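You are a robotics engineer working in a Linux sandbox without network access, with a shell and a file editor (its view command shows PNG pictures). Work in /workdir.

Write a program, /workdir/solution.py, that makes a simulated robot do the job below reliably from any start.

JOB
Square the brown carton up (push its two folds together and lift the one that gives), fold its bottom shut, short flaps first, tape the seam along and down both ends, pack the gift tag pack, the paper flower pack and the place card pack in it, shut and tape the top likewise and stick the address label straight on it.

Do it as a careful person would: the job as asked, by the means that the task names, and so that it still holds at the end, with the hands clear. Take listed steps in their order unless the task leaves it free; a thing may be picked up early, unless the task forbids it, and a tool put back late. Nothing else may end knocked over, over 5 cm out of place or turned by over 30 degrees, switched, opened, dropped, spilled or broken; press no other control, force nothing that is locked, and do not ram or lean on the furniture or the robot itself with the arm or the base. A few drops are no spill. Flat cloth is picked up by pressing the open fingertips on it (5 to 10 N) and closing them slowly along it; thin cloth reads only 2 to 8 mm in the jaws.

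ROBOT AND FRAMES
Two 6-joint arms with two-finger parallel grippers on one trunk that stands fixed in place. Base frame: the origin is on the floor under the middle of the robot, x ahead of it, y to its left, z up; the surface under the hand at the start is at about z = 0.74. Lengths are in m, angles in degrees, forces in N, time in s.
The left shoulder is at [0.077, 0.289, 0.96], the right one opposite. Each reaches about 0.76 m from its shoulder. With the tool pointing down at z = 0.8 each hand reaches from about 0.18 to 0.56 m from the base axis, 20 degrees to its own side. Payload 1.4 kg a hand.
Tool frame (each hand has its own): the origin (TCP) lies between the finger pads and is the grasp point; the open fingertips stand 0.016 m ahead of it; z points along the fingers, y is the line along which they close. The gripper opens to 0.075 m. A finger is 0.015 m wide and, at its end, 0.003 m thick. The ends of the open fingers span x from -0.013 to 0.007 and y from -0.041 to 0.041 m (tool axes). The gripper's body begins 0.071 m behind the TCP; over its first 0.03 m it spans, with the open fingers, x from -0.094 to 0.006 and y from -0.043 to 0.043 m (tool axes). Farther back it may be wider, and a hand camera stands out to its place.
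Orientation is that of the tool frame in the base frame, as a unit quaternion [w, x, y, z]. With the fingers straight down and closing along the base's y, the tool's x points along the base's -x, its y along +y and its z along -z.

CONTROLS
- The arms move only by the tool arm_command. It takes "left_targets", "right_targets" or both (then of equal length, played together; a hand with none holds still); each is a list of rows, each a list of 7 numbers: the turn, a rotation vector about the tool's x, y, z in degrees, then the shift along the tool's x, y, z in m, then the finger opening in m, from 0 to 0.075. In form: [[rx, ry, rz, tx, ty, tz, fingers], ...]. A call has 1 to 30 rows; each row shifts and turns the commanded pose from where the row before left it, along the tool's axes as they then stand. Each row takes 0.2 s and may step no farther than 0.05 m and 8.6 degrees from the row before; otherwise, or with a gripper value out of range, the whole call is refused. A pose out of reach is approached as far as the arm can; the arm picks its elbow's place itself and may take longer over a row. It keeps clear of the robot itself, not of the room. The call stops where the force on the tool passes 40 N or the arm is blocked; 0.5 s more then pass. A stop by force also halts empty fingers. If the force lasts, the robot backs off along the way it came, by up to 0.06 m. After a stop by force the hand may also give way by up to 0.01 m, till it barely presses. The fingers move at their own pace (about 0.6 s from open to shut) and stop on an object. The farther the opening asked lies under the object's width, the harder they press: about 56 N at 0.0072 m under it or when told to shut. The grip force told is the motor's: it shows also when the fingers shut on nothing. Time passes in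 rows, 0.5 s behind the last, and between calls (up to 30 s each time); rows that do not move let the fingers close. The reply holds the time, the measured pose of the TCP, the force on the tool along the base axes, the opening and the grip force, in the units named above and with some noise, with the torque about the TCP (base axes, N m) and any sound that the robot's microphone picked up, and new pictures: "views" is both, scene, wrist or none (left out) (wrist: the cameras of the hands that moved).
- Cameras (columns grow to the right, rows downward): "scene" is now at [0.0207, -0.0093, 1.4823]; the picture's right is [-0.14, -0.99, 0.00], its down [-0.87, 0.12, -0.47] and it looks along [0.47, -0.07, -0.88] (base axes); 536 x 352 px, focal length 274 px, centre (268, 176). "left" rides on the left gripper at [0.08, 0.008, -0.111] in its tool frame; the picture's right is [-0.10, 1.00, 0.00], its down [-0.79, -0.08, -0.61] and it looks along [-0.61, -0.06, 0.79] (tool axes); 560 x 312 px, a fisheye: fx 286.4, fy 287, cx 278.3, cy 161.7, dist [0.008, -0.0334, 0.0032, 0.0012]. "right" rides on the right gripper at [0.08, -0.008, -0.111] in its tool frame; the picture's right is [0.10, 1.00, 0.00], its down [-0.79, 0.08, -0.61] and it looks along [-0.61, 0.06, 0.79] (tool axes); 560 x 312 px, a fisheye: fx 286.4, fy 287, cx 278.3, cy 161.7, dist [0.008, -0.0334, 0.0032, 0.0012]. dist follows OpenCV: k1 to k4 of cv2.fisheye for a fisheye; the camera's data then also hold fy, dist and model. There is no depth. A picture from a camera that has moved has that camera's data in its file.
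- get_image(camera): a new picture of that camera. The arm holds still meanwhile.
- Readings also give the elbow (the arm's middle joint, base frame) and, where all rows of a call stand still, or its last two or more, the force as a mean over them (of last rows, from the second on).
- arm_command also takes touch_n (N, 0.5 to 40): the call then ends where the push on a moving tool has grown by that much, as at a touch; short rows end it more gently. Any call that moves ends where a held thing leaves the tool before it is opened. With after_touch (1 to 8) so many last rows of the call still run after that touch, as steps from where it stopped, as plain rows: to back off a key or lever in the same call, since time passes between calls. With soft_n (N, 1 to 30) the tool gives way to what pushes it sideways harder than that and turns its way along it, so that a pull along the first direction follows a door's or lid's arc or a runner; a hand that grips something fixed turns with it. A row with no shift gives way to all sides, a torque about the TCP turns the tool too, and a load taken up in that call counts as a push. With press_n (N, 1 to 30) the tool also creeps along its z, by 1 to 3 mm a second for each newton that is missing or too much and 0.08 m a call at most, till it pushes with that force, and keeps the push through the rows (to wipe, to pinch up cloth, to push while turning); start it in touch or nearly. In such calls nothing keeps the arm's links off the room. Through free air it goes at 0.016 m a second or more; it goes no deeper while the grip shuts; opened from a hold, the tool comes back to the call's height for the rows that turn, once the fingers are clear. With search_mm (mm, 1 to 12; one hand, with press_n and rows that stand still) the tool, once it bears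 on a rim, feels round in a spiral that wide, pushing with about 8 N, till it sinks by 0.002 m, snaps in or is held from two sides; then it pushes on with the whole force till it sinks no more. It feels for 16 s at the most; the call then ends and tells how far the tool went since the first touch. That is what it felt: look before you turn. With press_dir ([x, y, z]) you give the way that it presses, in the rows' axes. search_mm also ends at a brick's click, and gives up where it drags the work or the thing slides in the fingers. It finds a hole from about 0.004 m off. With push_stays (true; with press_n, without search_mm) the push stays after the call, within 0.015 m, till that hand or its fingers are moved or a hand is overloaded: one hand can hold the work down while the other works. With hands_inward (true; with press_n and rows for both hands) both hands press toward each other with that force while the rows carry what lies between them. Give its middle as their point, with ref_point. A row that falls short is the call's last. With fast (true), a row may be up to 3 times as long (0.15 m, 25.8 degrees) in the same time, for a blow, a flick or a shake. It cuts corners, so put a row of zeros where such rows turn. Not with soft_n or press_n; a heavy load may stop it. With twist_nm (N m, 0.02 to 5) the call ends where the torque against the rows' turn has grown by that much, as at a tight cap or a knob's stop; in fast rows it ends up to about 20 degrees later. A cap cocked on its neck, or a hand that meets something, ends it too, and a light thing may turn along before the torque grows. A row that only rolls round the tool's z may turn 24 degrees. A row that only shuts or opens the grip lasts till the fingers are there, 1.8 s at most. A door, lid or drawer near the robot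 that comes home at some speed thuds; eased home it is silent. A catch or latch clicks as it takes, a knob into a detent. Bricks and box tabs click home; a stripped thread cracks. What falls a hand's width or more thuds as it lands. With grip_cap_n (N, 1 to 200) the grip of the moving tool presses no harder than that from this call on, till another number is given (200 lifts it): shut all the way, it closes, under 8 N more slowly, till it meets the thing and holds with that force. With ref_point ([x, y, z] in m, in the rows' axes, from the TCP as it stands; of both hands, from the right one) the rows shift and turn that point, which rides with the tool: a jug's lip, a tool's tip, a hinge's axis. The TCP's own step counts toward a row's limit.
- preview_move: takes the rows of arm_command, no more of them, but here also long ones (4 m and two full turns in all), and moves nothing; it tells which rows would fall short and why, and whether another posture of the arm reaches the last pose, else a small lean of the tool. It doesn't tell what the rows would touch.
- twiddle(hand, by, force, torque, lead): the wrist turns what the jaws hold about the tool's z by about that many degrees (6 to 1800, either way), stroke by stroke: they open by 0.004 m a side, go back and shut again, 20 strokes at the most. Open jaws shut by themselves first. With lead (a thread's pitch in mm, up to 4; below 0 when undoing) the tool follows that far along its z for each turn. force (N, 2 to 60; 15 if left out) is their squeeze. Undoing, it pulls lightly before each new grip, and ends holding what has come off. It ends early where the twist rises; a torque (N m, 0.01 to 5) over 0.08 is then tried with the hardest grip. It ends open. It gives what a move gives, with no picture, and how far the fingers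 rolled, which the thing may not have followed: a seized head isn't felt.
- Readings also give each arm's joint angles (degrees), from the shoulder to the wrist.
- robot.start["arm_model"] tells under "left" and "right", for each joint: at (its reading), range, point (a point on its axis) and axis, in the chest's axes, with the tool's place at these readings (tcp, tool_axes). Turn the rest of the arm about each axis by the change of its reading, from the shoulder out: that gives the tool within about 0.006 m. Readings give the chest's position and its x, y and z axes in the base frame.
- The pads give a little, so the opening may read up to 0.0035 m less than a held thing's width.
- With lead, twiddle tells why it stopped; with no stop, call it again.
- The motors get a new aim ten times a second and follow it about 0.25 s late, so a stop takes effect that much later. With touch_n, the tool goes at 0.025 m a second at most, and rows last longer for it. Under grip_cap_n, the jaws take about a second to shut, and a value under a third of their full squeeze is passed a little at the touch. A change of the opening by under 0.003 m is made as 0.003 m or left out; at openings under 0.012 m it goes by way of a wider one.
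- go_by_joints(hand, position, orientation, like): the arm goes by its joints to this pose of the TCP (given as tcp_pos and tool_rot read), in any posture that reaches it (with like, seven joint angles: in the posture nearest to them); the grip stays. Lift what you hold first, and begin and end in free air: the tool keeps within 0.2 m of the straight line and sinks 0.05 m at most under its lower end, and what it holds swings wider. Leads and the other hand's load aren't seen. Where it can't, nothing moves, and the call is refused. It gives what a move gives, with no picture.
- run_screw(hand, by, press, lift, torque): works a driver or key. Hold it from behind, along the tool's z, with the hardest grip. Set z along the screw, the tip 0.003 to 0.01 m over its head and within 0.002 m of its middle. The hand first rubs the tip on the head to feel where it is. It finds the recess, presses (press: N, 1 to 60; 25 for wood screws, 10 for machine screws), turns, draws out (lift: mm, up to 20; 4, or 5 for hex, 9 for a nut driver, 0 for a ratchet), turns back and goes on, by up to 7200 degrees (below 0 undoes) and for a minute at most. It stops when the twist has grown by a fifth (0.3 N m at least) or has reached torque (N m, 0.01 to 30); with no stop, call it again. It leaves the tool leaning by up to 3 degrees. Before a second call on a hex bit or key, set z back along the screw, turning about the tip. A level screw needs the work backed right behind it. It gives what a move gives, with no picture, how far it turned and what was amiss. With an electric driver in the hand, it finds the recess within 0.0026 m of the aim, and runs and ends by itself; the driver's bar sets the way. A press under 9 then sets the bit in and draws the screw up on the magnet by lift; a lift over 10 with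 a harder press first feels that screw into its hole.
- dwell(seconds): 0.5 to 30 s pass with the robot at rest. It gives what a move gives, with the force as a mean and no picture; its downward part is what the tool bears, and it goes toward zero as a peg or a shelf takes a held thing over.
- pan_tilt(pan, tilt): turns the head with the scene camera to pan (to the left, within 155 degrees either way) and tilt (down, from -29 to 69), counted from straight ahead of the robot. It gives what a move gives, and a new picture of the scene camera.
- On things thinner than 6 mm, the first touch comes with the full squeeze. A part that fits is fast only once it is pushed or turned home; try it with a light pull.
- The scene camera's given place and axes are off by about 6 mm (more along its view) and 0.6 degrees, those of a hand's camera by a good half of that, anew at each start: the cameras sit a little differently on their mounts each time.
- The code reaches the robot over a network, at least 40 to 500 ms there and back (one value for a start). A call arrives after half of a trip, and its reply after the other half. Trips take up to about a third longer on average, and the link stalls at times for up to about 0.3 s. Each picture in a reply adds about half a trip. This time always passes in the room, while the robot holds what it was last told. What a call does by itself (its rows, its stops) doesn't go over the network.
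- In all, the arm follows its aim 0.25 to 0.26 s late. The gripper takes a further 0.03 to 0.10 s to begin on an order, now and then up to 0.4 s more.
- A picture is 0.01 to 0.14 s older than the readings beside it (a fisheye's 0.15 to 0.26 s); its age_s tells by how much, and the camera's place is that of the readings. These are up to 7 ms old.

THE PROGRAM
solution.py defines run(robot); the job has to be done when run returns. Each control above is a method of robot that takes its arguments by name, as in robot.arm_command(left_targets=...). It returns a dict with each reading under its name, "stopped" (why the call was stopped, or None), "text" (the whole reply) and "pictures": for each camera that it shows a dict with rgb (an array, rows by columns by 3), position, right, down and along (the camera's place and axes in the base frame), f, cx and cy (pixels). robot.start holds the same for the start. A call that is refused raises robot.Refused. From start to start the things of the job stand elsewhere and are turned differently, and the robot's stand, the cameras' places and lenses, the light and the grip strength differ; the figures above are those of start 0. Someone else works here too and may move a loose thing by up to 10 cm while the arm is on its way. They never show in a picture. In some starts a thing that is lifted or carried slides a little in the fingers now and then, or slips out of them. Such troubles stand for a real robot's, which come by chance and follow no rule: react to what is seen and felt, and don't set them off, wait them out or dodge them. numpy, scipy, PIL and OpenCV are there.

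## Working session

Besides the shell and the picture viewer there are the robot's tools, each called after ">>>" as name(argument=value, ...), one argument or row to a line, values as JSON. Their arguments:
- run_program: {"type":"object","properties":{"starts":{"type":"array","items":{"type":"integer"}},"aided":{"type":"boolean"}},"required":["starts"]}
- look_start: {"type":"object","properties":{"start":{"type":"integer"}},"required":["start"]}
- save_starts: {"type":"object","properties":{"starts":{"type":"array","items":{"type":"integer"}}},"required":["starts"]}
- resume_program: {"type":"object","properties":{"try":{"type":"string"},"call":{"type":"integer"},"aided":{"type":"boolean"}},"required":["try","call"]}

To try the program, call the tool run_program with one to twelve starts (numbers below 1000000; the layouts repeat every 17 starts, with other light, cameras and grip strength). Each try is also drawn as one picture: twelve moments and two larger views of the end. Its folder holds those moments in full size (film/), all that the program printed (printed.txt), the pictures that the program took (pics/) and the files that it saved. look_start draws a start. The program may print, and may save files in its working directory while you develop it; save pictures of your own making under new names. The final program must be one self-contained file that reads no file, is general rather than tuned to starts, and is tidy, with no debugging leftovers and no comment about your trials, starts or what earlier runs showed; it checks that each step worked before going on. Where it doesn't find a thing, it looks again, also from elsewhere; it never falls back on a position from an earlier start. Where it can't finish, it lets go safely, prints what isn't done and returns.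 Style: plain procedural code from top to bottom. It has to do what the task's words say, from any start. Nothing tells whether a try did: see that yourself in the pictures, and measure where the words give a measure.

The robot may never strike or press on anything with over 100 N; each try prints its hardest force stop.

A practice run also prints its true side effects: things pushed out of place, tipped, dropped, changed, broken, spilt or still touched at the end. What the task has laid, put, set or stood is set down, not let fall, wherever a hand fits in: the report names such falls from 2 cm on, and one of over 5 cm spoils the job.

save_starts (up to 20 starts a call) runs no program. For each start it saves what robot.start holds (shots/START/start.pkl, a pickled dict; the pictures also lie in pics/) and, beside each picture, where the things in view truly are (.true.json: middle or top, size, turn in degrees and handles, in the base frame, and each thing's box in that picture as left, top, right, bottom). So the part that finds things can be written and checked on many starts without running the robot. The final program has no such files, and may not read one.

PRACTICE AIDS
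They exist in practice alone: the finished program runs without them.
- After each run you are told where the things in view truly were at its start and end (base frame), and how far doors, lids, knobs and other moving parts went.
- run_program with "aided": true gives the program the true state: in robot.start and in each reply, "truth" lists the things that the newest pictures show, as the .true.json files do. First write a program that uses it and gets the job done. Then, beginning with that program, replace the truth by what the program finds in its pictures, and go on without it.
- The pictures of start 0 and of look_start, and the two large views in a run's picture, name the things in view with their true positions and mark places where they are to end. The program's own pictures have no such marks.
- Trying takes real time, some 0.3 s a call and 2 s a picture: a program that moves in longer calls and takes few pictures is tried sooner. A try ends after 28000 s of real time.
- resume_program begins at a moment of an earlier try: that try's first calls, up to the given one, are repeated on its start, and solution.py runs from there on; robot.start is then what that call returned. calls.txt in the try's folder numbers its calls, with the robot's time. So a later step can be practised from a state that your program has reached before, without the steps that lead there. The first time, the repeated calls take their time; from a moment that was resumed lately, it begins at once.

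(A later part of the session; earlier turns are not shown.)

>>> run_program(
  starts=[132,134,122,127,120,128,129,131,125,123,149,135],
  aided=true,
)

```text
start 132: the program ran to its end; ended at 1184 s after 562 calls; force stops 0; side effects: none; picture: runs/102_start132/film.png
truly, at the start (base frame, m): brown carton middle [0.512, -0.057, 0.742], turned -77.0 degrees; gift tag pack middle [0.389, 0.114, 0.752], turned -101.0 degrees; brown carton inside top [0.473, -0.066, 0.818], turned -77.0 degrees; paper flower pack middle [0.394, 0.259, 0.757], turned 97.0 degrees; place card pack middle [0.504, 0.214, 0.755], turned 158.0 degrees; address label middle [0.648, 0.21, 0.815], turned -107.0 degrees; brown carton left bottom flap middle [0.426, -0.041, 0.748], turned to 0.0 degrees (shut 90.0, open 0.0); brown carton front bottom flap middle [0.43, -0.076, 0.742], turned to 0.0 degrees (shut 90.0, open 0.0); brown carton left wall middle [0.504, -0.023, 0.748], turned to 2.0 degrees (shut 90.0, open 0.0); brown carton back bottom flap middle [0.464, -0.222, 0.751], turned to 0.0 degrees (shut 90.0, open 0.0); brown carton left top flap middle [0.582, -0.005, 0.748], turned to 0.0 degrees (shut 90.0, open 0.0); label feeder middle [0.679, 0.2, 0.777], turned -107.0 degrees; brown carton front top flap middle [0.594, -0.038, 0.742], turned to 0.0 degrees (shut 90.0, open 0.0); brown carton back wall middle [0.546, -0.203, 0.751], turned to 178.0 degrees (shut 90.0, open 0.0)
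truly, at the end (base frame, m): brown carton middle [0.506, -0.168, 0.787], turned -87.0 degrees; brown carton inside top [0.43, -0.171, 0.748], turned -87.0 degrees; address label middle [0.404, -0.175, 0.835], turned -178.0 degrees; brown carton right wall middle [0.434, -0.283, 0.787], turned to 89.5 degrees (shut 90.0, open 0.0); brown carton right top flap middle [0.433, -0.245, 0.828], turned to 91.1 degrees (shut 90.0, open 0.0)
truly, parts that move: brown carton left bottom flap turns from 90 (shut) to 0 (open) degrees: 0 at the start, 0 to 152.7 on the way, 89.7 at the end; brown carton front bottom flap turns from 90 (shut) to 0 (open) degrees: 0 at the start, -25.3 to 90.4 on the way, 90.2 at the end; brown carton left wall turns from 90 (shut) to 0 (open) degrees: 2 at the start, 2 to 135 on the way, 89.5 at the end; brown carton back bottom flap turns from 90 (shut) to 0 (open) degrees: 0 at the start, -28.6 to 90.4 on the way, 90.1 at the end; brown carton left top flap turns from 90 (shut) to 0 (open) degrees: 0 at the start, -46.1 to 149 on the way, 90.2 at the end; brown carton front top flap turns from 90 (shut) to 0 (open) degrees: 0 at the start, -20.1 to 90.4 on the way, 90.3 at the end; brown carton back wall turns from 90 (shut) to 0 (open) degrees: 178 at the start, 45 to 178 on the way, 90.5 at the end; brown carton back top flap turns from 90 (shut) to 0 (open) degrees: 0 at the start, -29.5 to 90.4 on the way, 90.2 at the end
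#41 find #41 find #53 layi #73 easi #87 squa  [ 2 -6] 0 sh2 [ 45 -19   2]
#100 stan  [ 4 -6] -0 sh0 [ 43 -17   0]
depth 0.052 height 0.004 #128 fold 
#158 tapi #176 turn #206 tapi #216 tipp  [ 3 -4] 0 sh-0 [ 42 -21  -1]
#229 stan  [ 3 -7] 0 sh-0 [ 42 -21   0]
#245 spre set 0 seen [40.  1.] -88 (0.87, np.float64(0.54)) [37, 3, 19] 91.0 0 #268 pack 
set 3 seen [-29.   1.] -90 (0.88, np.float64(0.73)) [-32, 5, 24] -91.0 0 #291 pack 
set 1 seen [-21.   1.] 0 (0.6, np.float64(0.92)) [-23, 5, 56] 179.0 0 #314 pack 
#318 look depth 0.052 height 0.004 #339 fold 
Trouble in taping one half of the top: stopped in row 20 (right hand): the held thing left the tool; the commanded pose is now the measured one
   at #351 t767 [('tape_right_half', 1657), ('lay_strip', 1601), ('swing_gun', 1403), ('after_stop', 311)]
#419 tapi #437 turn Trouble in taping the other half of the top: stopped in row 20 (right hand): the held thing left the tool; the commanded pose is now the measured one
   at #449 t965 [('tape_right_half', 1657), ('lay_strip', 1601), ('swing_gun', 1403), ('after_stop', 311)]
#517 tapi label 0.00 label 0.94 #546 stic #546  [-28.   1.   2.] -178.0 0 [0.834, 0.836] carton -87.0 []
#558 putt #562 taki The job is done.

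start 134: the program ran to its end; ended at 1316 s after 557 calls; force stops 0; side effects: none; picture: runs/102_start134/film.png
truly, at the start (base frame, m): brown carton middle [0.317, -0.05, 0.742], turned -90.0 degrees; gift tag pack middle [0.215, 0.121, 0.752], turned 43.0 degrees; brown carton inside top [0.277, -0.05, 0.818], turned -90.0 degrees; paper flower pack middle [0.201, 0.261, 0.757], turned -1.0 degrees; place card pack middle [0.339, 0.147, 0.755], turned 9.0 degrees; address label middle [0.444, 0.2, 0.815], turned -90.0 degrees; brown carton left bottom flap middle [0.237, -0.015, 0.748], turned to 0.0 degrees (shut 90.0, open 0.0); brown carton left wall middle [0.317, -0.015, 0.748], turned to 2.0 degrees (shut 90.0, open 0.0); brown carton front bottom flap middle [0.233, -0.05, 0.742], turned to 0.0 degrees (shut 90.0, open 0.0); brown carton left top flap middle [0.397, -0.015, 0.748], turned to 0.0 degrees (shut 90.0, open 0.0); brown carton front top flap middle [0.401, -0.05, 0.742], turned to 0.0 degrees (shut 90.0, open 0.0); brown carton back bottom flap middle [0.233, -0.2, 0.751], turned to 0.0 degrees (shut 90.0, open 0.0); brown carton back wall middle [0.317, -0.2, 0.751], turned to 178.0 degrees (shut 90.0, open 0.0); label feeder middle [0.477, 0.2, 0.777], turned -90.0 degrees; brown carton back top flap middle [0.401, -0.2, 0.751], turned to 0.0 degrees (shut 90.0, open 0.0); carton leaflet middle [0.677, -0.1, 0.873], turned -90.0 degrees
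truly, at the end (base frame, m): brown carton middle [0.508, -0.16, 0.787], turned -87.0 degrees; brown carton inside top [0.431, -0.165, 0.748], turned -87.0 degrees; address label middle [0.395, -0.175, 0.835], turned -176.0 degrees; blue tape gun middle [0.355, -0.417, 0.769], turned 0.0 degrees; brown carton right wall middle [0.438, -0.279, 0.787], turned to 88.2 degrees (shut 90.0, open 0.0); brown carton right top flap middle [0.435, -0.241, 0.829], turned to 90.3 degrees (shut 90.0, open 0.0)
truly, parts that move: brown carton left bottom flap turns from 90 (shut) to 0 (open) degrees: 0 at the start, 0 to 153.4 on the way, 89.8 at the end; brown carton left wall turns from 90 (shut) to 0 (open) degrees: 2 at the start, 2 to 135 on the way, 88.2 at the end; brown carton front bottom flap turns from 90 (shut) to 0 (open) degrees: 0 at the start, -22.5 to 90.4 on the way, 90.2 at the end; brown carton left top flap turns from 90 (shut) to 0 (open) degrees: 0 at the start, -47.2 to 153.3 on the way, 91.7 at the end; brown carton front top flap turns from 90 (shut) to 0 (open) degrees: 0 at the start, -24.3 to 90.4 on the way, 90.3 at the end; brown carton back bottom flap turns from 90 (shut) to 0 (open) degrees: 0 at the start, -33.2 to 90.4 on the way, 90 at the end; brown carton back wall turns from 90 (shut) to 0 (open) degrees: 178 at the start, 45 to 178 on the way, 91.8 at the end; brown carton back top flap turns from 90 (shut) to 0 (open) degrees: 0 at the start, -33.2 to 90.4 on the way, 90.2 at the end
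#42 find #42 find #54 layi #74 easi #88 squa  [ 3 -3] 0 sh2 [ 41 -19  -1]
#101 stan  [4 0] 1 sh-1 [ 43 -16   0]
depth 0.053 height 0.003 #129 fold 
#159 tapi #177 turn #207 tapi #226 tipp  [4 3] 1 sh-2 [ 37 -21  -1]
#248 stan  [3 3] 0 sh-2 [ 41 -20   0]
#264 spre set -1 seen [41. -2.] -91 (0.89, np.float64(0.5)) [38, -2, 19] -91.0 0 #287 pack 
#291 paper  err [  9 -13] -89.5 [0.51 0.4 ] [  0.21    0.248 -90.531]
#306 paper  err [-11  15] -89.6 [0.53 0.22] [  0.242   0.093 -91.565]
#326 paper  err [13 16] -89.4 [0.5  0.43] [  0.278   0.089 -92.363]
set 0 Trouble in packing the paper flower pack: the paper flower pack has left the fingers
   at #336 t804 [('pack', 1899), ('put_in', 1867)]
set -1 seen [-24.   0.] -90 (0.96, np.float64(0.71)) [-25, 2, 24] -91.0 0 #373 pack 
#377 place  err [ 1 -1] 0.5 [0.84 0.88] [0.362 0.217 5.515]
set -1 seen [-24.  -6.] 1 (0.64, np.float64(0.92)) [-27, -4, 54] 0.0 3 #401 pack 
#405 look depth 0.052 height 0.003 #425 fold 
#455 tapi #482 turn #512 tapi label 0.00 label 0.90 #541 stic #541  [-39.  -3.   2.] -176.0 0 [0.835, 0.836] carton -87.0 []
#553 putt #557 taki The job is done.

start 122: the program ran to its end; ended at 1048 s after 472 calls; force stops 0; side effects: none; picture: runs/102_start122/film.png
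truly, at the start (base frame, m): brown carton middle [0.323, -0.203, 0.742], turned -59.0 degrees; gift tag pack middle [0.259, 0.058, 0.752], turned -83.0 degrees; brown carton inside top [0.289, -0.223, 0.818], turned -59.0 degrees; paper flower pack middle [0.283, 0.206, 0.757], turned 104.0 degrees; place card pack middle [0.387, 0.127, 0.755], turned -81.0 degrees; address label middle [0.498, 0.131, 0.815], turned -94.0 degrees; brown carton left wall middle [0.305, -0.173, 0.748], turned to 2.0 degrees (shut 90.0, open 0.0); brown carton left bottom flap middle [0.236, -0.213, 0.748], turned to 0.0 degrees (shut 90.0, open 0.0); brown carton front bottom flap middle [0.251, -0.246, 0.742], turned to 0.0 degrees (shut 90.0, open 0.0); brown carton back wall middle [0.399, -0.332, 0.751], turned to 178.0 degrees (shut 90.0, open 0.0); brown carton left top flap middle [0.374, -0.132, 0.748], turned to 0.0 degrees (shut 90.0, open 0.0); brown carton front top flap middle [0.395, -0.16, 0.742], turned to 0.0 degrees (shut 90.0, open 0.0); brown carton back bottom flap middle [0.327, -0.375, 0.751], turned to 0.0 degrees (shut 90.0, open 0.0); brown carton back top flap middle [0.471, -0.289, 0.751], turned to 0.0 degrees (shut 90.0, open 0.0); label feeder middle [0.531, 0.129, 0.777], turned -94.0 degrees; blue tape gun middle [0.49, -0.538, 0.769], turned 11.0 degrees
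truly, at the end (base frame, m): brown carton middle [0.512, -0.155, 0.787], turned -88.0 degrees; brown carton inside top [0.436, -0.159, 0.748], turned -88.0 degrees; address label middle [0.404, -0.165, 0.836], turned -178.0 degrees; blue tape gun middle [0.49, -0.541, 0.769], turned 11.0 degrees; brown carton right wall middle [0.44, -0.272, 0.787], turned to 88.3 degrees (shut 90.0, open 0.0); brown carton right top flap middle [0.438, -0.234, 0.829], turned to 90.0 degrees (shut 90.0, open 0.0)
truly, parts that move: brown carton left wall turns from 90 (shut) to 0 (open) degrees: 2 at the start, 2 to 135 on the way, 88.3 at the end; brown carton left bottom flap turns from 90 (shut) to 0 (open) degrees: 0 at the start, 0 to 152.4 on the way, 89.8 at the end; brown carton front bottom flap turns from 90 (shut) to 0 (open) degrees: 0 at the start, -27.4 to 90.4 on the way, 90.2 at the end; brown carton back wall turns from 90 (shut) to 0 (open) degrees: 178 at the start, 45 to 178 on the way, 91.7 at the end; brown carton left top flap turns from 90 (shut) to 0 (open) degrees: 0 at the start, -47 to 147.9 on the way, 89.9 at the end; brown carton front top flap turns from 90 (shut) to 0 (open) degrees: 0 at the start, -23.7 to 90.3 on the way, 90.2 at the end; brown carton back bottom flap turns from 90 (shut) to 0 (open) degrees: 0 at the start, -30.4 to 90.4 on the way, 90 at the end; brown carton back top flap turns from 90 (shut) to 0 (open) degrees: 0 at the start, -30 to 90.3 on the way, 90.2 at the end
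#42 find #42 find #54 layi #74 easi #88 squa  [ 0 -4] -0 sh2 [ 40 -22   5]
#101 stan  [ 2 -4] 0 sh-0 [ 43 -17   0]
depth 0.052 height 0.004 #129 fold 
#159 tapi #177 turn #207 tapi #226 tipp  [0 0] -1 sh-2 [ 40 -21  -2]
#239 stan  [ 2 -2] 0 sh-2 [ 42 -21   0]
has_moved True ('carton', 0.27, 0.32)
#258 spread_long_flaps (8, 0.49) [ 1 -4] -0 sh-2 [ 42 -21   0]
#266 spread_short_flaps (8, 0.45) [0 0] -1 sh-2 [ 42 -21  -1]
#266 spre set 1 seen [45.  1.] -91 (0.9, np.float64(0.51)) [42, 2, 19] 89.0 0 #279 pack 
set 0 seen [-28.  -1.] -93 (0.89, np.float64(0.76)) [-29, 1, 24] -93.0 0 #302 pack 
set 1 seen [-23.   1.] -1 (0.66, np.float64(0.9)) [-24, 2, 56] 179.0 0 #325 pack 
#329 look depth 0.050 #339 fold_short_flaps (8, 0.46) [ 2 -6] 1 sh-2 [ 42 -21   0]
height 0.005 #349 fold 
#379 tapi #397 turn #427 tapi label 0.00 label 0.93 #456 stic #456  [-33.   1.   3.] -178.0 0 [0.835, 0.837] carton -88.0 []
#468 putt #472 taki The job is done.

start 127: the program ran to its end; ended at 1116 s after 518 calls; force stops 0; side effects: none; picture: runs/102_start127/film.png
truly, at the start (base frame, m): brown carton middle [0.303, -0.139, 0.742], turned -86.0 degrees; gift tag pack middle [0.221, 0.04, 0.752], turned -95.0 degrees; brown carton inside top [0.263, -0.142, 0.818], turned -86.0 degrees; paper flower pack middle [0.212, 0.163, 0.757], turned -102.0 degrees; place card pack middle [0.328, 0.085, 0.755], turned 113.0 degrees; address label middle [0.483, 0.096, 0.815], turned -79.0 degrees; label feeder middle [0.516, 0.102, 0.777], turned -79.0 degrees; brown carton left wall middle [0.3, -0.104, 0.748], turned to 2.0 degrees (shut 90.0, open 0.0); brown carton left top flap middle [0.38, -0.099, 0.748], turned to 0.0 degrees (shut 90.0, open 0.0); brown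 carton left bottom flap middle [0.221, -0.109, 0.748], turned to 0.0 degrees (shut 90.0, open 0.0); brown carton front bottom flap middle [0.219, -0.145, 0.742], turned to 0.0 degrees (shut 90.0, open 0.0); brown carton front top flap middle [0.386, -0.134, 0.742], turned to 0.0 degrees (shut 90.0, open 0.0); brown carton back wall middle [0.312, -0.289, 0.751], turned to 178.0 degrees (shut 90.0, open 0.0); brown carton back bottom flap middle [0.228, -0.294, 0.751], turned to 0.0 degrees (shut 90.0, open 0.0); brown carton back top flap middle [0.396, -0.284, 0.751], turned to 0.0 degrees (shut 90.0, open 0.0); blue tape gun middle [0.364, -0.493, 0.769], turned -4.0 degrees
truly, at the end (base frame, m): brown carton middle [0.512, -0.165, 0.787], turned -85.0 degrees; brown carton inside top [0.435, -0.172, 0.748], turned -85.0 degrees; address label middle [0.407, -0.172, 0.836], turned -174.0 degrees; blue tape gun middle [0.365, -0.493, 0.769], turned -3.0 degrees; brown carton right wall middle [0.445, -0.283, 0.787], turned to 89.9 degrees (shut 90.0, open 0.0); brown carton right top flap middle [0.441, -0.245, 0.829], turned to 90.8 degrees (shut 90.0, open 0.0)
truly, parts that move: brown carton left wall turns from 90 (shut) to 0 (open) degrees: 2 at the start, 2 to 135 on the way, 89.9 at the end; brown carton left top flap turns from 90 (shut) to 0 (open) degrees: 0 at the start, -44.6 to 150.8 on the way, 90.2 at the end; brown carton left bottom flap turns from 90 (shut) to 0 (open) degrees: 0 at the start, 0 to 151 on the way, 89.8 at the end; brown carton front bottom flap turns from 90 (shut) to 0 (open) degrees: 0 at the start, -28.3 to 90.4 on the way, 90.2 at the end; brown carton front top flap turns from 90 (shut) to 0 (open) degrees: 0 at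 the start, -22.1 to 90.4 on the way, 90.3 at the end; brown carton back wall turns from 90 (shut) to 0 (open) degrees: 178 at the start, 45 to 178 on the way, 90.1 at the end; brown carton back bottom flap turns from 90 (shut) to 0 (open) degrees: 0 at the start, -29.8 to 90.4 on the way, 90.1 at the end; brown carton back top flap turns from 90 (shut) to 0 (open) degrees: 0 at the start, -28.9 to 90.4 on the way, 90.2 at the end
#48 find #58 find #70 layi #90 easi #104 squa  [ 1 -7] -0 sh2 [ 41 -20   3]
#117 stan  [ 0 -4] -0 sh2 [ 42 -16  -1]
depth 0.051 height 0.003 #145 fold 
#175 tapi #193 turn #223 tapi #233 tipp  [-1 -4] -0 sh-0 [ 43 -21  -2]
#246 stan  [ 1 -6] -0 sh-0 [ 42 -21   0]
#262 spre set -0 seen [39. -6.] -92 (0.86, np.float64(0.62)) [40, -1, 19] 88.0 0 #285 pack 
set -0 seen [-33.  -4.] -91 (0.92, np.float64(0.91)) [-32, 1, 24] 89.0 0 #308 pack 
set 0 seen [-28.  -1.] 0 (0.66, np.float64(0.74)) [-28, 3, 56] -1.0 0 #321 pack 
#325 look depth 0.053 height 0.003 #345 fold 
#375 tapi #393 turn Trouble in taping the other half of the top: stopped in row 20 (right hand): the held thing left the tool; the commanded pose is now the measured one
   at #405 t885 [('tape_right_half', 1657), ('lay_strip', 1601), ('swing_gun', 1403), ('after_stop', 311)]
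#473 tapi thud label 0.00 label 0.93 #502 stic #502  [-27.   8.   3.] -174.0 0 [0.834, 0.837] carton -85.0 []
#514 putt #518 taki The job is done.

start 120: the program ran to its end; ended at 1129 s after 537 calls; force stops 0; side effects: none; picture: runs/102_start120/film.png
truly, at the start (base frame, m): brown carton middle [0.417, -0.05, 0.742], turned -90.0 degrees; gift tag pack middle [0.326, 0.119, 0.752], turned 93.0 degrees; brown carton inside top [0.377, -0.05, 0.818], turned -90.0 degrees; paper flower pack middle [0.307, 0.288, 0.757], turned 103.0 degrees; place card pack middle [0.431, 0.183, 0.755], turned -134.0 degrees; address label middle [0.544, 0.2, 0.815], turned -90.0 degrees; brown carton front bottom flap middle [0.333, -0.05, 0.742], turned to 0.0 degrees (shut 90.0, open 0.0); brown carton left bottom flap middle [0.337, -0.015, 0.748], turned to 0.0 degrees (shut 90.0, open 0.0); brown carton back bottom flap middle [0.333, -0.2, 0.751], turned to 0.0 degrees (shut 90.0, open 0.0); brown carton left wall middle [0.417, -0.015, 0.748], turned to 2.0 degrees (shut 90.0, open 0.0); brown carton back wall middle [0.417, -0.2, 0.751], turned to 178.0 degrees (shut 90.0, open 0.0); label feeder middle [0.577, 0.2, 0.777], turned -90.0 degrees; brown carton front top flap middle [0.501, -0.05, 0.742], turned to 0.0 degrees (shut 90.0, open 0.0); brown carton left top flap middle [0.497, -0.015, 0.748], turned to 0.0 degrees (shut 90.0, open 0.0); brown carton back top flap middle [0.501, -0.2, 0.751], turned to 0.0 degrees (shut 90.0, open 0.0); blue tape gun middle [0.457, -0.415, 0.769], turned 0.0 degrees
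truly, at the end (base frame, m): brown carton middle [0.516, -0.165, 0.787], turned -84.0 degrees; brown carton inside top [0.44, -0.174, 0.748], turned -84.0 degrees; address label middle [0.411, -0.178, 0.835], turned -174.0 degrees; blue tape gun middle [0.457, -0.414, 0.769], turned 0.0 degrees; brown carton right wall middle [0.452, -0.286, 0.787], turned to 89.1 degrees (shut 90.0, open 0.0)
truly, parts that move: brown carton front bottom flap turns from 90 (shut) to 0 (open) degrees: 0 at the start, -24.9 to 90.4 on the way, 90.3 at the end; brown carton left bottom flap turns from 90 (shut) to 0 (open) degrees: 0 at the start, 0 to 152.5 on the way, 89.9 at the end; brown carton back bottom flap turns from 90 (shut) to 0 (open) degrees: 0 at the start, -30.4 to 90.4 on the way, 90 at the end; brown carton left wall turns from 90 (shut) to 0 (open) degrees: 2 at the start, 2 to 135 on the way, 89.1 at the end; brown carton back wall turns from 90 (shut) to 0 (open) degrees: 178 at the start, 45 to 178 on the way, 90.9 at the end; brown carton front top flap turns from 90 (shut) to 0 (open) degrees: 0 at the start, -26.1 to 90.4 on the way, 90.3 at the end; brown carton left top flap turns from 90 (shut) to 0 (open) degrees: 0 at the start, -47.8 to 152.2 on the way, 90.8 at the end; brown carton back top flap turns from 90 (shut) to 0 (open) degrees: 0 at the start, -33.8 to 90.4 on the way, 90.2 at the end
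#41 find #41 find #53 layi #73 easi #87 squa thud  [ 3 -1] 0 sh2 [ 43 -18  -1]
#100 stan  [5 0] 0 sh0 [ 43 -17  -1]
depth 0.053 height 0.003 #128 fold 
#158 tapi #176 turn #206 tapi #225 tipp  [3 4] -1 sh-1 [ 42 -21   1]
#238 stan  [4 1] -0 sh-1 [ 42 -21   0]
#254 spre set 1 seen [42. -2.] -92 (0.81, np.float64(0.5)) [41, -2, 19] -92.0 0 #277 pack 
set -0 seen [-24.  -5.] -90 (0.81, np.float64(1.0)) [-25, -4, 23] -91.0 3 #300 pack 
set 1 seen [-21.  -1.] 0 (0.67, np.float64(0.9)) [-22, 0, 55] 179.0 3 #323 pack 
#327 look depth 0.050 height 0.004 #347 fold 
#377 tapi #395 turn Trouble in taping the other half of the top: stopped in row 20 (right hand): the held thing left the tool; the commanded pose is now the measured one
   at #407 t872 [('tape_right_half', 1657), ('lay_strip', 1601), ('swing_gun', 1403), ('after_stop', 311)]
#492 tapi label 0.00 label 0.95 #521 stic #521  [-32.   2.   2.] -174.0 0 [0.835, 0.836] carton -84.0 []
#533 putt #537 taki The job is done.

start 128: the program ran to its end; ended at 1124 s after 562 calls; force stops 0; side effects: none; picture: runs/102_start128/film.png
truly, at the start (base frame, m): brown carton middle [0.499, -0.193, 0.742], turned -118.0 degrees; gift tag pack middle [0.366, -0.004, 0.752], turned -171.0 degrees; brown carton inside top [0.464, -0.175, 0.818], turned -118.0 degrees; paper flower pack middle [0.404, 0.136, 0.757], turned -117.0 degrees; place card pack middle [0.512, 0.03, 0.755], turned -94.0 degrees; address label middle [0.621, 0.046, 0.815], turned -59.0 degrees; brown carton back bottom flap middle [0.355, -0.287, 0.751], turned to 0.0 degrees (shut 90.0, open 0.0); brown carton right bottom flap middle [0.342, -0.32, 0.744], turned to -0.0 degrees (shut 90.0, open 0.0); brown carton front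 bottom flap middle [0.425, -0.154, 0.742], turned to 0.0 degrees (shut 90.0, open 0.0); brown carton back wall middle [0.429, -0.326, 0.751], turned to 178.0 degrees (shut 90.0, open 0.0); brown carton left bottom flap middle [0.445, -0.125, 0.748], turned to 0.0 degrees (shut 90.0, open 0.0); brown carton left wall middle [0.515, -0.162, 0.748], turned to 2.0 degrees (shut 90.0, open 0.0); brown carton back top flap middle [0.503, -0.365, 0.751], turned to 0.0 degrees (shut 90.0, open 0.0); brown carton front top flap middle [0.573, -0.232, 0.742], turned to 0.0 degrees (shut 90.0, open 0.0); brown carton left top flap middle [0.586, -0.199, 0.748], turned to 0.0 degrees (shut 90.0, open 0.0)
truly, at the end (base frame, m): brown carton middle [0.508, -0.162, 0.787], turned -86.0 degrees; brown carton inside top [0.431, -0.168, 0.748], turned -86.0 degrees; address label middle [0.399, -0.174, 0.836], turned -178.0 degrees; brown carton right wall middle [0.44, -0.281, 0.787], turned to 88.6 degrees (shut 90.0, open 0.0); brown carton right top flap middle [0.436, -0.243, 0.829], turned to 90.4 degrees (shut 90.0, open 0.0)
truly, parts that move: brown carton back bottom flap turns from 90 (shut) to 0 (open) degrees: 0 at the start, -31.8 to 90.4 on the way, 90.1 at the end; brown carton right bottom flap turns from 90 (shut) to 0 (open) degrees: -0 at the start, -0 to 153.2 on the way, 89.7 at the end; brown carton front bottom flap turns from 90 (shut) to 0 (open) degrees: 0 at the start, -20.7 to 90.4 on the way, 90.2 at the end; brown carton back wall turns from 90 (shut) to 0 (open) degrees: 178 at the start, 45 to 178 on the way, 91.4 at the end; brown carton left bottom flap turns from 90 (shut) to 0 (open) degrees: 0 at the start, 0 to 151.1 on the way, 89.8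 at the end; brown carton left wall turns from 90 (shut) to 0 (open) degrees: 2 at the start, 2 to 135 on the way, 88.6 at the end; brown carton back top flap turns from 90 (shut) to 0 (open) degrees: 0 at the start, -32.3 to 90.4 on the way, 90.2 at the end; brown carton front top flap turns from 90 (shut) to 0 (open) degrees: 0 at the start, -23.1 to 90.4 on the way, 90.3 at the end
#41 find #41 find #53 layi #73 easi #87 squa thud  [ 2 -1] -1 sh2 [ 46 -22  -5]
#100 stan  [4 0] -1 sh1 [ 44 -17  -2]
depth 0.052 height 0.002 #128 fold 
#158 tapi #176 turn Trouble in taping the other half of the bottom: stopped in row 19 (right hand): the held thing left the tool; the commanded pose is now the measured one
   at #188 t374 [('tape_right_half', 1657), ('lay_strip', 1601), ('swing_gun', 1403), ('after_stop', 311)]
Trouble in taping the other half of the bottom: stopped in row 7 (right hand): the held thing left the tool; the commanded pose is now the measured one
   at #269 t544 [('tape_right_half', 1657), ('lay_strip', 1620), ('roll', 1588), ('after_stop', 311)]
#277 insist (8, 0.61) [ 3 -3] -1 sh-1 [ 44 -19   8]
#310 tapi thud #329 tipp  [ 3 -1] -0 sh-1 [ 41 -23  -1]
#342 stan  [ 3 -1] -0 sh-1 [ 42 -23   0]
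#358 spre set 1 seen [37. -0.] -90 (0.81, np.float64(0.51)) [36, 0, 19] 90.0 0 #371 pack 
set 2 seen [-27.   0.] -91 (0.91, np.float64(0.79)) [-28, 0, 24] 89.0 0 #394 pack 
set 1 seen [-27.   0.] 0 (0.63, np.float64(0.72)) [-29, 0, 56] 179.0 0 #417 pack 
#421 look depth 0.050 height 0.002 #441 fold 
#471 tapi #489 turn #519 tapi label 0.00 label 0.98 #548 stic #548  [-35.   2.   3.] -178.0 0 [0.834, 0.837] carton -86.0 []
#558 putt #562 taki The job is done.

start 129: the program ran to its end; ended at 1165 s after 495 calls; force stops 0; side effects: none; picture: runs/102_start129/film.png
truly, at the start (base frame, m): brown carton middle [0.458, -0.274, 0.742], turned -79.0 degrees; gift tag pack middle [0.345, -0.056, 0.752], turned -29.0 degrees; brown carton inside top [0.419, -0.282, 0.818], turned -79.0 degrees; paper flower pack middle [0.305, 0.096, 0.757], turned 27.0 degrees; place card pack middle [0.433, 0.087, 0.755], turned -105.0 degrees; address label middle [0.572, 0.095, 0.815], turned -84.0 degrees; brown carton left bottom flap middle [0.373, -0.255, 0.748], turned to 0.0 degrees (shut 90.0, open 0.0); brown carton front bottom flap middle [0.375, -0.29, 0.742], turned to 0.0 degrees (shut 90.0, open 0.0); brown carton left wall middle [0.451, -0.24, 0.748], turned to 2.0 degrees (shut 90.0, open 0.0); brown carton back bottom flap middle [0.404, -0.437, 0.751], turned to 0.0 degrees (shut 90.0, open 0.0); brown carton back wall middle [0.486, -0.421, 0.751], turned to 178.0 degrees (shut 90.0, open 0.0); brown carton left top flap middle [0.529, -0.224, 0.748], turned to 0.0 degrees (shut 90.0, open 0.0); brown carton front top flap middle [0.54, -0.258, 0.742], turned to 0.0 degrees (shut 90.0, open 0.0); brown carton back top flap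 middle [0.569, -0.405, 0.751], turned to 0.0 degrees (shut 90.0, open 0.0)
truly, at the end (base frame, m): brown carton middle [0.51, -0.165, 0.787], turned -89.0 degrees; address label middle [0.399, -0.174, 0.835], turned -178.0 degrees; brown carton right wall middle [0.436, -0.282, 0.787], turned to 87.5 degrees (shut 90.0, open 0.0); brown carton right top flap middle [0.433, -0.244, 0.829], turned to 90.0 degrees (shut 90.0, open 0.0)
truly, parts that move: brown carton left bottom flap turns from 90 (shut) to 0 (open) degrees: 0 at the start, -0.1 to 152.9 on the way, 89.7 at the end; brown carton front bottom flap turns from 90 (shut) to 0 (open) degrees: 0 at the start, -25.3 to 90.4 on the way, 90.2 at the end; brown carton left wall turns from 90 (shut) to 0 (open) degrees: 2 at the start, 2 to 135 on the way, 87.5 at the end; brown carton back bottom flap turns from 90 (shut) to 0 (open) degrees: 0 at the start, -28 to 90.4 on the way, 90 at the end; brown carton back wall turns from 90 (shut) to 0 (open) degrees: 178 at the start, 45 to 178 on the way, 92.5 at the end; brown carton left top flap turns from 90 (shut) to 0 (open) degrees: 0 at the start, -48.8 to 150.7 on the way, 90.1 at the end; brown carton front top flap turns from 90 (shut) to 0 (open) degrees: 0 at the start, -22.7 to 90.3 on the way, 90.2 at the end; brown carton back top flap turns from 90 (shut) to 0 (open) degrees: 0 at the start, -30.8 to 90.3 on the way, 90.2 at the end
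#41 find #41 find #53 layi #73 easi #87 squa  [ 2 -2] -1 sh2 [ 45 -31   2]
#100 stan  [ 3 -5] 0 sh-1 [ 45 -24   0]
depth 0.052 height 0.002 #128 fold 
tape [ 4  4 10] #161 tapi #179 turn tape [-11 -10  -5] #212 tapi #235 tip_over (16, 0.44) [1 2] 0 sh-3 [ 34 -26  -5]
#235 tipp  [1 2] 0 sh-3 [ 34 -26  -5]
#257 stan  [2 1] -0 sh-3 [ 42 -26   0]
has_moved True ('carton', 0.26, 0.37)
#285 spre set -0 seen [40.  0.] -90 (0.85, np.float64(0.51)) [39, 0, 19] 90.0 0 #309 pack 
set 0 seen [-29.   0.] -91 (0.89, np.float64(0.68)) [-29, 2, 24] -91.0 0 #322 pack 
set -0 seen [-22.   0.] 0 (0.62, np.float64(0.87)) [-22, 0, 56] 180.0 0 #345 pack 
#349 look depth 0.050 height 0.002 #369 fold 
#399 tapi #417 turn #447 tapi label 0.00 #454 feeder err [2 1] -0.6 [0.79 0.52] [0.607 0.099 5.365]
label 0.98 #479 stic #479  [-35.   1.   2.] -178.0 0 [0.835, 0.836] carton -89.0 []
#491 putt #495 taki The job is done.

start 131: the program ran to its end; ended at 875 s after 368 calls; force stops 3, the hardest at 40 N; side effects: order cards on the floor; order cards was dropped, not set down; picture: runs/102_start131/film.png
truly, at the start (base frame, m): brown carton middle [0.435, -0.229, 0.742], turned -81.0 degrees; gift tag pack middle [0.375, -0.003, 0.752], turned -114.0 degrees; brown carton inside top [0.396, -0.235, 0.818], turned -81.0 degrees; paper flower pack middle [0.361, 0.122, 0.757], turned -82.0 degrees; place card pack middle [0.498, 0.031, 0.755], turned 55.0 degrees; address label middle [0.627, 0.054, 0.815], turned -67.0 degrees; brown carton left bottom flap middle [0.351, -0.207, 0.748], turned to 0.0 degrees (shut 90.0, open 0.0); brown carton front bottom flap middle [0.352, -0.242, 0.742], turned to 0.0 degrees (shut 90.0, open 0.0); brown carton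 left wall middle [0.43, -0.194, 0.748], turned to 2.0 degrees (shut 90.0, open 0.0); brown carton left top flap middle [0.509, -0.182, 0.748], turned to 0.0 degrees (shut 90.0, open 0.0); brown carton back bottom flap middle [0.376, -0.39, 0.751], turned to 0.0 degrees (shut 90.0, open 0.0); brown carton front top flap middle [0.518, -0.216, 0.742], turned to 0.0 degrees (shut 90.0, open 0.0); brown carton back wall middle [0.459, -0.377, 0.751], turned to 178.0 degrees (shut 90.0, open 0.0); brown carton back top flap middle [0.542, -0.364, 0.751], turned to 0.0 degrees (shut 90.0, open 0.0)
truly, at the end (base frame, m): brown carton middle [0.347, -0.265, 0.787], turned 92.0 degrees; gift tag pack middle [0.466, -0.263, 0.759], turned 93.0 degrees; brown carton inside top [0.424, -0.262, 0.748], turned 92.0 degrees; paper flower pack middle [0.396, -0.263, 0.764], turned 90.0 degrees; place card pack middle [0.162, -0.558, 0.015], turned -66.0 degrees; address label middle [0.627, 0.054, 0.815], turned -67.0 degrees; brown carton left top flap middle [0.428, -0.388, 0.864], turned to -22.3 degrees (shut 90.0, open 0.0); brown carton front top flap middle [0.341, -0.265, 0.871], turned to -9.6 degrees (shut 90.0, open 0.0); blue tape gun middle [0.41, -0.548, 0.769], turned 37.0 degrees; brown carton left wall middle [0.427, -0.374, 0.787], turned to 89.8 degrees (shut 90.0, open 0.0); brown carton left bottom flap middle [0.426, -0.336, 0.746], turned to 89.9 degrees (shut 90.0, open 0.0)
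truly, parts that move: brown carton left bottom flap turns from 90 (shut) to 0 (open) degrees: 0 at the start, 0 to 151.4 on the way, 89.9 at the end; brown carton front bottom flap turns from 90 (shut) to 0 (open) degrees: 0 at the start, -25.2 to 90.4 on the way, 90.3 at the end; brown carton left wall turns from 90 (shut) to 0 (open) degrees: 2 at the start, 2 to 135 on the way, 89.8 at the end; brown carton left top flap turns from 90 (shut) to 0 (open) degrees: 0 at the start, -45.2 to 0 on the way, -22.3 at the end; brown carton back bottom flap turns from 90 (shut) to 0 (open) degrees: 0 at the start, -27.7 to 90.4 on the way, 90.1 at the end; brown carton front top flap turns from 90 (shut) to 0 (open) degrees: 0 at the start, -23.7 to 2.8 on the way, -9.6 at the end; brown carton back wall turns from 90 (shut) to 0 (open) degrees: 178 at the start, 45 to 178 on the way, 90.2 at the end; brown carton back top flap turns from 90 (shut) to 0 (open) degrees: 0 at the start, -28.6 to 12.9 on the way, -10.1 at the end
#41 find #41 find #53 layi #65 easi #79 squa  [0 7] -1 sh2 [ 44 -25   7]
#92 stan  [-3  8] -0 sh2 [ 42 -20   0]
depth 0.052 height 0.002 #121 fold 
BBBB#159 tapi #177 turn BBB#213 tapi #223 tipp  [1 8] 0 sh-0 [ 44 -25  -1]
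#236 stan  [2 9] -0 sh-0 [ 42 -25   1]
has_moved True ('carton', 0.26, 0.35)
#264 spre set 0 seen [46. -4.] -87 (0.82, np.float64(0.49)) [45, -10, 19] 93.0 0 #277 pack 
set 0 seen [-26.  -3.] -89 (0.91, np.float64(0.77)) [-27, -10, 24] 90.0 0 #300 pack 
Trouble in packing the place card pack: stopped in row 5 (right hand): the force on the tool passed its limit at 40 N (the readings are from after the stop); the commanded pose is now the measured one
   at #319 t764 [('pack', 1898), ('take_pack', 1830), ('after_stop', 311)]
Trouble in packing the place card pack: stopped in row 2 (right hand): the force on the tool passed its limit at 40 N (the readings are from after the stop); the commanded pose is now the measured one
   at #325 t774 [('clear_hands', 2027), ('after_stop', 311)]
Trouble in packing the place card pack: stopped in row 4 (right hand): the force on the tool passed its limit at 40 N (the readings are from after the stop); the commanded pose is now the measured one
   at #331 t784 [('clear_hands', 2027), ('after_stop', 311)]
Trouble in packing the place card pack: the place card pack is not found
   at #364 t868 [('pack', 1898), ('take_pack', 1824), ('reach_over', 2118), ('reach_over', 959)]
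#368 taki thud Not done: packing the place card pack; looking the packed carton over; folding the top shut; taping one half of the top; turning the carton round for the top; taping the other half of the top; sticking the label on; putting the tape gun back.

start 125: the program ran to its end; ended at 1096 s after 504 calls; force stops 0; side effects: none; picture: runs/102_start125/film.png
truly, at the start (base frame, m): brown carton middle [0.433, -0.206, 0.742], turned -85.0 degrees; gift tag pack middle [0.306, -0.029, 0.752], turned -80.0 degrees; brown carton inside top [0.394, -0.209, 0.818], turned -85.0 degrees; paper flower pack middle [0.355, 0.135, 0.757], turned 76.0 degrees; place card pack middle [0.464, 0.098, 0.755], turned 61.0 degrees; address label middle [0.577, 0.051, 0.815], turned -83.0 degrees; brown carton left bottom flap middle [0.35, -0.178, 0.748], turned to 0.0 degrees (shut 90.0, open 0.0); brown carton front bottom flap middle [0.35, -0.214, 0.742], turned to 0.0 degrees (shut 90.0, open 0.0); brown carton back bottom flap middle [0.364, -0.363, 0.751], turned to 0.0 degrees (shut 90.0, open 0.0); brown carton left wall middle [0.43, -0.171, 0.748], turned to 2.0 degrees (shut 90.0, open 0.0); brown carton back wall middle [0.447, -0.355, 0.751], turned to 178.0 degrees (shut 90.0, open 0.0); brown carton left top flap middle [0.51, -0.163, 0.748], turned to 0.0 degrees (shut 90.0, open 0.0); brown carton front top flap middle [0.517, -0.198, 0.742], turned to 0.0 degrees (shut 90.0, open 0.0); brown carton back top flap middle [0.531, -0.347, 0.751], turned to 0.0 degrees (shut 90.0, open 0.0)
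truly, at the end (base frame, m): brown carton middle [0.516, -0.162, 0.787], turned -84.0 degrees; brown carton inside top [0.44, -0.169, 0.748], turned -84.0 degrees; address label middle [0.404, -0.173, 0.835], turned -175.0 degrees; blue tape gun middle [0.508, -0.568, 0.769], turned 6.0 degrees
truly, parts that move: brown carton left bottom flap turns from 90 (shut) to 0 (open) degrees: 0 at the start, 0 to 151.9 on the way, 89.7 at the end; brown carton front bottom flap turns from 90 (shut) to 0 (open) degrees: 0 at the start, -25.1 to 90.4 on the way, 90.2 at the end; brown carton back bottom flap turns from 90 (shut) to 0 (open) degrees: 0 at the start, -30.1 to 90.4 on the way, 90 at the end; brown carton left wall turns from 90 (shut) to 0 (open) degrees: 2 at the start, 2 to 135 on the way, 89.5 at the end; brown carton back wall turns from 90 (shut) to 0 (open) degrees: 178 at the start, 45 to 178 on the way, 90.5 at the end; brown carton left top flap turns from 90 (shut) to 0 (open) degrees: 0 at the start, -45.9 to 152 on the way, 90.8 at the end; brown carton front top flap turns from 90 (shut) to 0 (open) degrees: 0 at the start, -19.5 to 90.4 on the way, 90.3 at the end; brown carton back top flap turns from 90 (shut) to 0 (open) degrees: 0 at the start, -29.7 to 90.4 on the way, 90.2 at the end
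#41 find #41 find #53 layi #65 easi #79 squa  [ 2 -1] 0 sh2 [ 44 -24   4]
#92 stan  [4 0] 0 sh1 [ 43 -20  -1]
depth 0.053 height 0.002 #120 fold 
#150 tapi #168 turn #198 tapi #208 tipp  [2 3] 0 sh-0 [ 43 -25  -3]
#221 stan  [3 2] 0 sh-0 [ 42 -25   0]
has_moved True ('carton', 0.23, 0.34)
#226 approach (0.23, 0.34) [-12 -97] -10 sh-0 [ 41 -35 -10]
Trouble in spreading the top flaps: stopped in row 17 (left hand): the arm was blocked (arm near the other arm); the commanded pose is now the measured one
   at #226 t486 [('open_up', 1353), ('spread_long_flaps', 1284), ('approach', 1086), ('watch', 2112)]
#240 insist (8, 0.63) [2 2] 0 sh-0 [ 42 -25   0]
has_moved True ('carton', 0.22, 0.34)
#245 approach (0.22, 0.34) [ -13 -100] -10 sh-0 [ 41 -35 -10]
Trouble in spreading the top flaps: stopped in row 16 (left hand): the arm was blocked (arm near the other arm); the commanded pose is now the measured one
   at #245 t535 [('open_up', 1353), ('spread_long_flaps', 1284), ('approach', 1086), ('watch', 2112)]
#260 insist (8, 0.63) [2 0] 0 sh-0 [ 42 -25   0]
has_moved True ('carton', 0.22, 0.33)
#288 spre set 1 seen [42. -1.] -87 (0.87, np.float64(0.67)) [40, -1, 19] 93.0 0 #311 pack 
set 1 seen [-27.   2.] -90 (0.89, np.float64(0.79)) [-28, 2, 24] -90.0 0 #334 pack 
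set 0 seen [-23.  -1.] 1 (0.59, np.float64(0.85)) [-25, -2, 56] 0.0 0 #357 pack 
#361 look depth 0.051 #371 fold_short_flaps (8, 0.49) [ 3 -1] 1 sh-0 [ 42 -25   2]
height 0.003 #381 fold 
#411 tapi #429 turn #459 tapi label 0.00 label 0.94 #488 stic #488  [-38.   0.   2.] -175.0 1 [0.835, 0.836] carton -84.0 []
#500 putt #504 taki The job is done.

start 123: the program ran to its end; ended at 1004 s after 465 calls; force stops 0; side effects: none; picture: runs/102_start123/film.png
truly, at the start (base frame, m): brown carton middle [0.441, -0.18, 0.742], turned -88.0 degrees; gift tag pack middle [0.337, 0.038, 0.752], turned -52.0 degrees; brown carton inside top [0.401, -0.181, 0.818], turned -88.0 degrees; paper flower pack middle [0.337, 0.193, 0.757], turned 14.0 degrees; place card pack middle [0.457, 0.089, 0.755], turned -79.0 degrees; address label middle [0.563, 0.113, 0.815], turned -97.0 degrees; brown carton left bottom flap middle [0.36, -0.148, 0.748], turned to 0.0 degrees (shut 90.0, open 0.0); brown carton front bottom flap middle [0.357, -0.183, 0.742], turned to 0.0 degrees (shut 90.0, open 0.0); brown carton left wall middle [0.44, -0.145, 0.748], turned to 2.0 degrees (shut 90.0, open 0.0); brown carton back bottom flap middle [0.362, -0.333, 0.751], turned to 0.0 degrees (shut 90.0, open 0.0); brown carton back wall middle [0.446, -0.33, 0.751], turned to 178.0 degrees (shut 90.0, open 0.0); brown carton left top flap middle [0.52, -0.142, 0.748], turned to 0.0 degrees (shut 90.0, open 0.0); brown carton front top flap middle [0.525, -0.177, 0.742], turned to 0.0 degrees (shut 90.0, open 0.0); brown carton back top flap middle [0.53, -0.327, 0.751], turned to 0.0 degrees (shut 90.0, open 0.0)
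truly, at the end (base frame, m): brown carton middle [0.475, -0.084, 0.787], turned -121.0 degrees; brown carton inside top [0.409, -0.044, 0.748], turned -121.0 degrees; address label middle [0.379, -0.033, 0.835], turned 148.0 degrees; blue tape gun middle [0.415, -0.54, 0.769], turned 37.0 degrees
truly, parts that move: brown carton left bottom flap turns from 90 (shut) to 0 (open) degrees: 0 at the start, 0 to 152.3 on the way, 89.8 at the end; brown carton front bottom flap turns from 90 (shut) to 0 (open) degrees: 0 at the start, -26.7 to 90.3 on the way, 90.2 at the end; brown carton left wall turns from 90 (shut) to 0 (open) degrees: 2 at the start, 2 to 135 on the way, 87.4 at the end; brown carton back bottom flap turns from 90 (shut) to 0 (open) degrees: 0 at the start, -28.1 to 90.3 on the way, 90 at the end; brown carton back wall turns from 90 (shut) to 0 (open) degrees: 178 at the start, 45 to 178 on the way, 92.6 at the end; brown carton left top flap turns from 90 (shut) to 0 (open) degrees: 0 at the start, -45.2 to 148.7 on the way, 90 at the end; brown carton front top flap turns from 90 (shut) to 0 (open) degrees: 0 at the start, -23.7 to 90.3 on the way, 90.2 at the end; brown carton back top flap turns from 90 (shut) to 0 (open) degrees: 0 at the start, -27.5 to 90.4 on the way, 90.2 at the end
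#41 find #41 find #53 layi #65 easi #79 squa  [-2  2] -1 sh2 [ 44 -20  -2]
  #87 ['fingers:392', 'stand_up:1266'] right hand out of reach, approached as far as the arm can: row 1 (row 1: the arm can't take that pose from this posture; short by 0.0 m and 3.0 degree
#93 stan  [-2 -3] -0 sh-3 [ 43 -17   2]
depth 0.052 height 0.003 #121 fold 
#151 tapi #169 turn tape [17 18 21] #199 tapi #218 tipp  [-4  3] -0 sh-3 [ 42 -21   0]
#231 stan  [-3 -1] -0 sh-3 [ 42 -21   0]
#247 spre set 1 seen [42. -1.] -90 (0.86, np.float64(0.49)) [44, -2, 19] 91.0 0 #260 pack 
set 2 seen [-27.   2.] -89 (0.89, np.float64(0.7)) [-24, 0, 24] -89.0 0 #283 pack 
set 4 seen [-23.   2.] 1 (0.66, np.float64(0.78)) [-20, 1, 56] -179.0 0 #306 pack 
#310 look depth 0.050 height 0.003 #330 fold 
tape [-100   44   49] #363 tapi #381 turn tape [-100   38   44] #414 tapi label 0.00 Trouble in sticking the label on: the controller broke the call off; the robot may have moved
   at #439 t956 [('stick_label', 1987), ('label_shows', 1948), ('watch', 2112), ('watch', 1044)]
Trouble in sticking the label on: the controller broke the call off; the robot may have moved
   at #444 t968 [('travel', 424)]
Trouble in sticking the label on: the controller broke the call off; the robot may have moved
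   at #450 t980 [('watch', 2112), ('watch', 1044), ('travel', 424)]
Trouble in sticking the label on: the controller broke the call off; the robot may have moved
   at #455 t992 [('travel', 424)]
#461 taki Not done: sticking the label on; putting the tape gun back.

start 149: the program ran to its end; ended at 1067 s after 494 calls; force stops 0; side effects: none; picture: runs/102_start149/film.png
truly, at the start (base frame, m): brown carton middle [0.512, -0.057, 0.742], turned -77.0 degrees; gift tag pack middle [0.389, 0.114, 0.752], turned -101.0 degrees; brown carton inside top [0.473, -0.066, 0.818], turned -77.0 degrees; paper flower pack middle [0.394, 0.259, 0.757], turned 97.0 degrees; place card pack middle [0.504, 0.213, 0.755], turned 158.0 degrees; address label middle [0.648, 0.209, 0.815], turned -107.0 degrees; brown carton left bottom flap middle [0.426, -0.041, 0.748], turned to 0.0 degrees (shut 90.0, open 0.0); brown carton front bottom flap middle [0.43, -0.076, 0.742], turned to 0.0 degrees (shut 90.0, open 0.0); brown carton back bottom flap middle [0.464, -0.222, 0.751], turned to 0.0 degrees (shut 90.0, open 0.0); brown carton left wall middle [0.504, -0.023, 0.748], turned to 2.0 degrees (shut 90.0, open 0.0); brown carton back wall middle [0.546, -0.203, 0.751], turned to 178.0 degrees (shut 90.0, open 0.0); brown carton left top flap middle [0.582, -0.005, 0.748], turned to 0.0 degrees (shut 90.0, open 0.0); brown carton front top flap middle [0.594, -0.039, 0.742], turned to 0.0 degrees (shut 90.0, open 0.0); brown carton back top flap middle [0.627, -0.185, 0.751], turned to 0.0 degrees (shut 90.0, open 0.0); blue tape gun middle [0.511, -0.389, 0.769], turned 7.0 degrees; label feeder middle [0.679, 0.2, 0.777], turned -107.0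 degrees
truly, at the end (base frame, m): brown carton middle [0.505, -0.158, 0.787], turned -86.0 degrees; brown carton inside top [0.428, -0.163, 0.748], turned -86.0 degrees; address label middle [0.393, -0.165, 0.835], turned -177.0 degrees; brown carton right wall middle [0.435, -0.276, 0.787], turned to 88.5 degrees (shut 90.0, open 0.0); brown carton right top flap middle [0.432, -0.238, 0.829], turned to 90.4 degrees (shut 90.0, open 0.0)
truly, parts that move: brown carton left bottom flap turns from 90 (shut) to 0 (open) degrees: 0 at the start, 0 to 152.8 on the way, 89.8 at the end; brown carton front bottom flap turns from 90 (shut) to 0 (open) degrees: 0 at the start, -24.5 to 90.4 on the way, 90.2 at the end; brown carton back bottom flap turns from 90 (shut) to 0 (open) degrees: 0 at the start, -28.5 to 90.3 on the way, 90 at the end; brown carton left wall turns from 90 (shut) to 0 (open) degrees: 2 at the start, 2 to 135 on the way, 88.5 at the end; brown carton back wall turns from 90 (shut) to 0 (open) degrees: 178 at the start, 45 to 178 on the way, 91.5 at the end; brown carton left top flap turns from 90 (shut) to 0 (open) degrees: 0 at the start, -46 to 151.6 on the way, 90.5 at the end; brown carton front top flap turns from 90 (shut) to 0 (open) degrees: 0 at the start, -22.7 to 90.3 on the way, 90.3 at the end; brown carton back top flap turns from 90 (shut) to 0 (open) degrees: 0 at the start, -28.2 to 90.4 on the way, 90.2 at the end
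#41 find #41 find #53 layi #73 easi #87 squa  [ 2 -3] -1 sh2 [ 45 -19   3]
#100 stan  [ 2 -1] -0 sh-0 [ 43 -17   0]
depth 0.053 height 0.002 #128 fold 
#158 tapi #176 turn #206 tapi #225 tipp  [ 1 -1] 0 sh-2 [ 42 -21  -4]
#238 stan  [ 1 -1] -0 sh-2 [ 42 -21   1]
#254 spre set -0 seen [39. -3.] -89 (0.81, np.float64(0.51)) [37, 0, 19] 92.0 0 #277 pack 
set 4 seen [-30.  -2.] -88 (0.87, np.float64(0.71)) [-31, 0, 23] -87.0 3 #300 pack 
set 1 seen [-24.  -0.] 2 (0.62, np.float64(0.9)) [-22, 2, 55] -178.0 3 #323 pack 
#327 look depth 0.052 height 0.001 #347 fold 
#377 tapi #395 turn #425 tapi label 0.00 label 0.99 #454 stic #454  [-35.   6.   2.] -177.0 0 [0.835, 0.835] carton -86.0 []
Trouble in putting the tape gun back: stopped in row 1 (right hand): the held thing left the tool; the commanded pose is now the measured one
   at #463 t1005 [('put_gun_back', 1568), ('move_gun', 1559), ('carry_gun', 1551), ('lay_gun', 1454)]
#490 putt #494 taki The job is done.

start 135: the program ran to its end; ended at 999 s after 482 calls; force stops 0; side effects: none; picture: runs/102_start135/film.png
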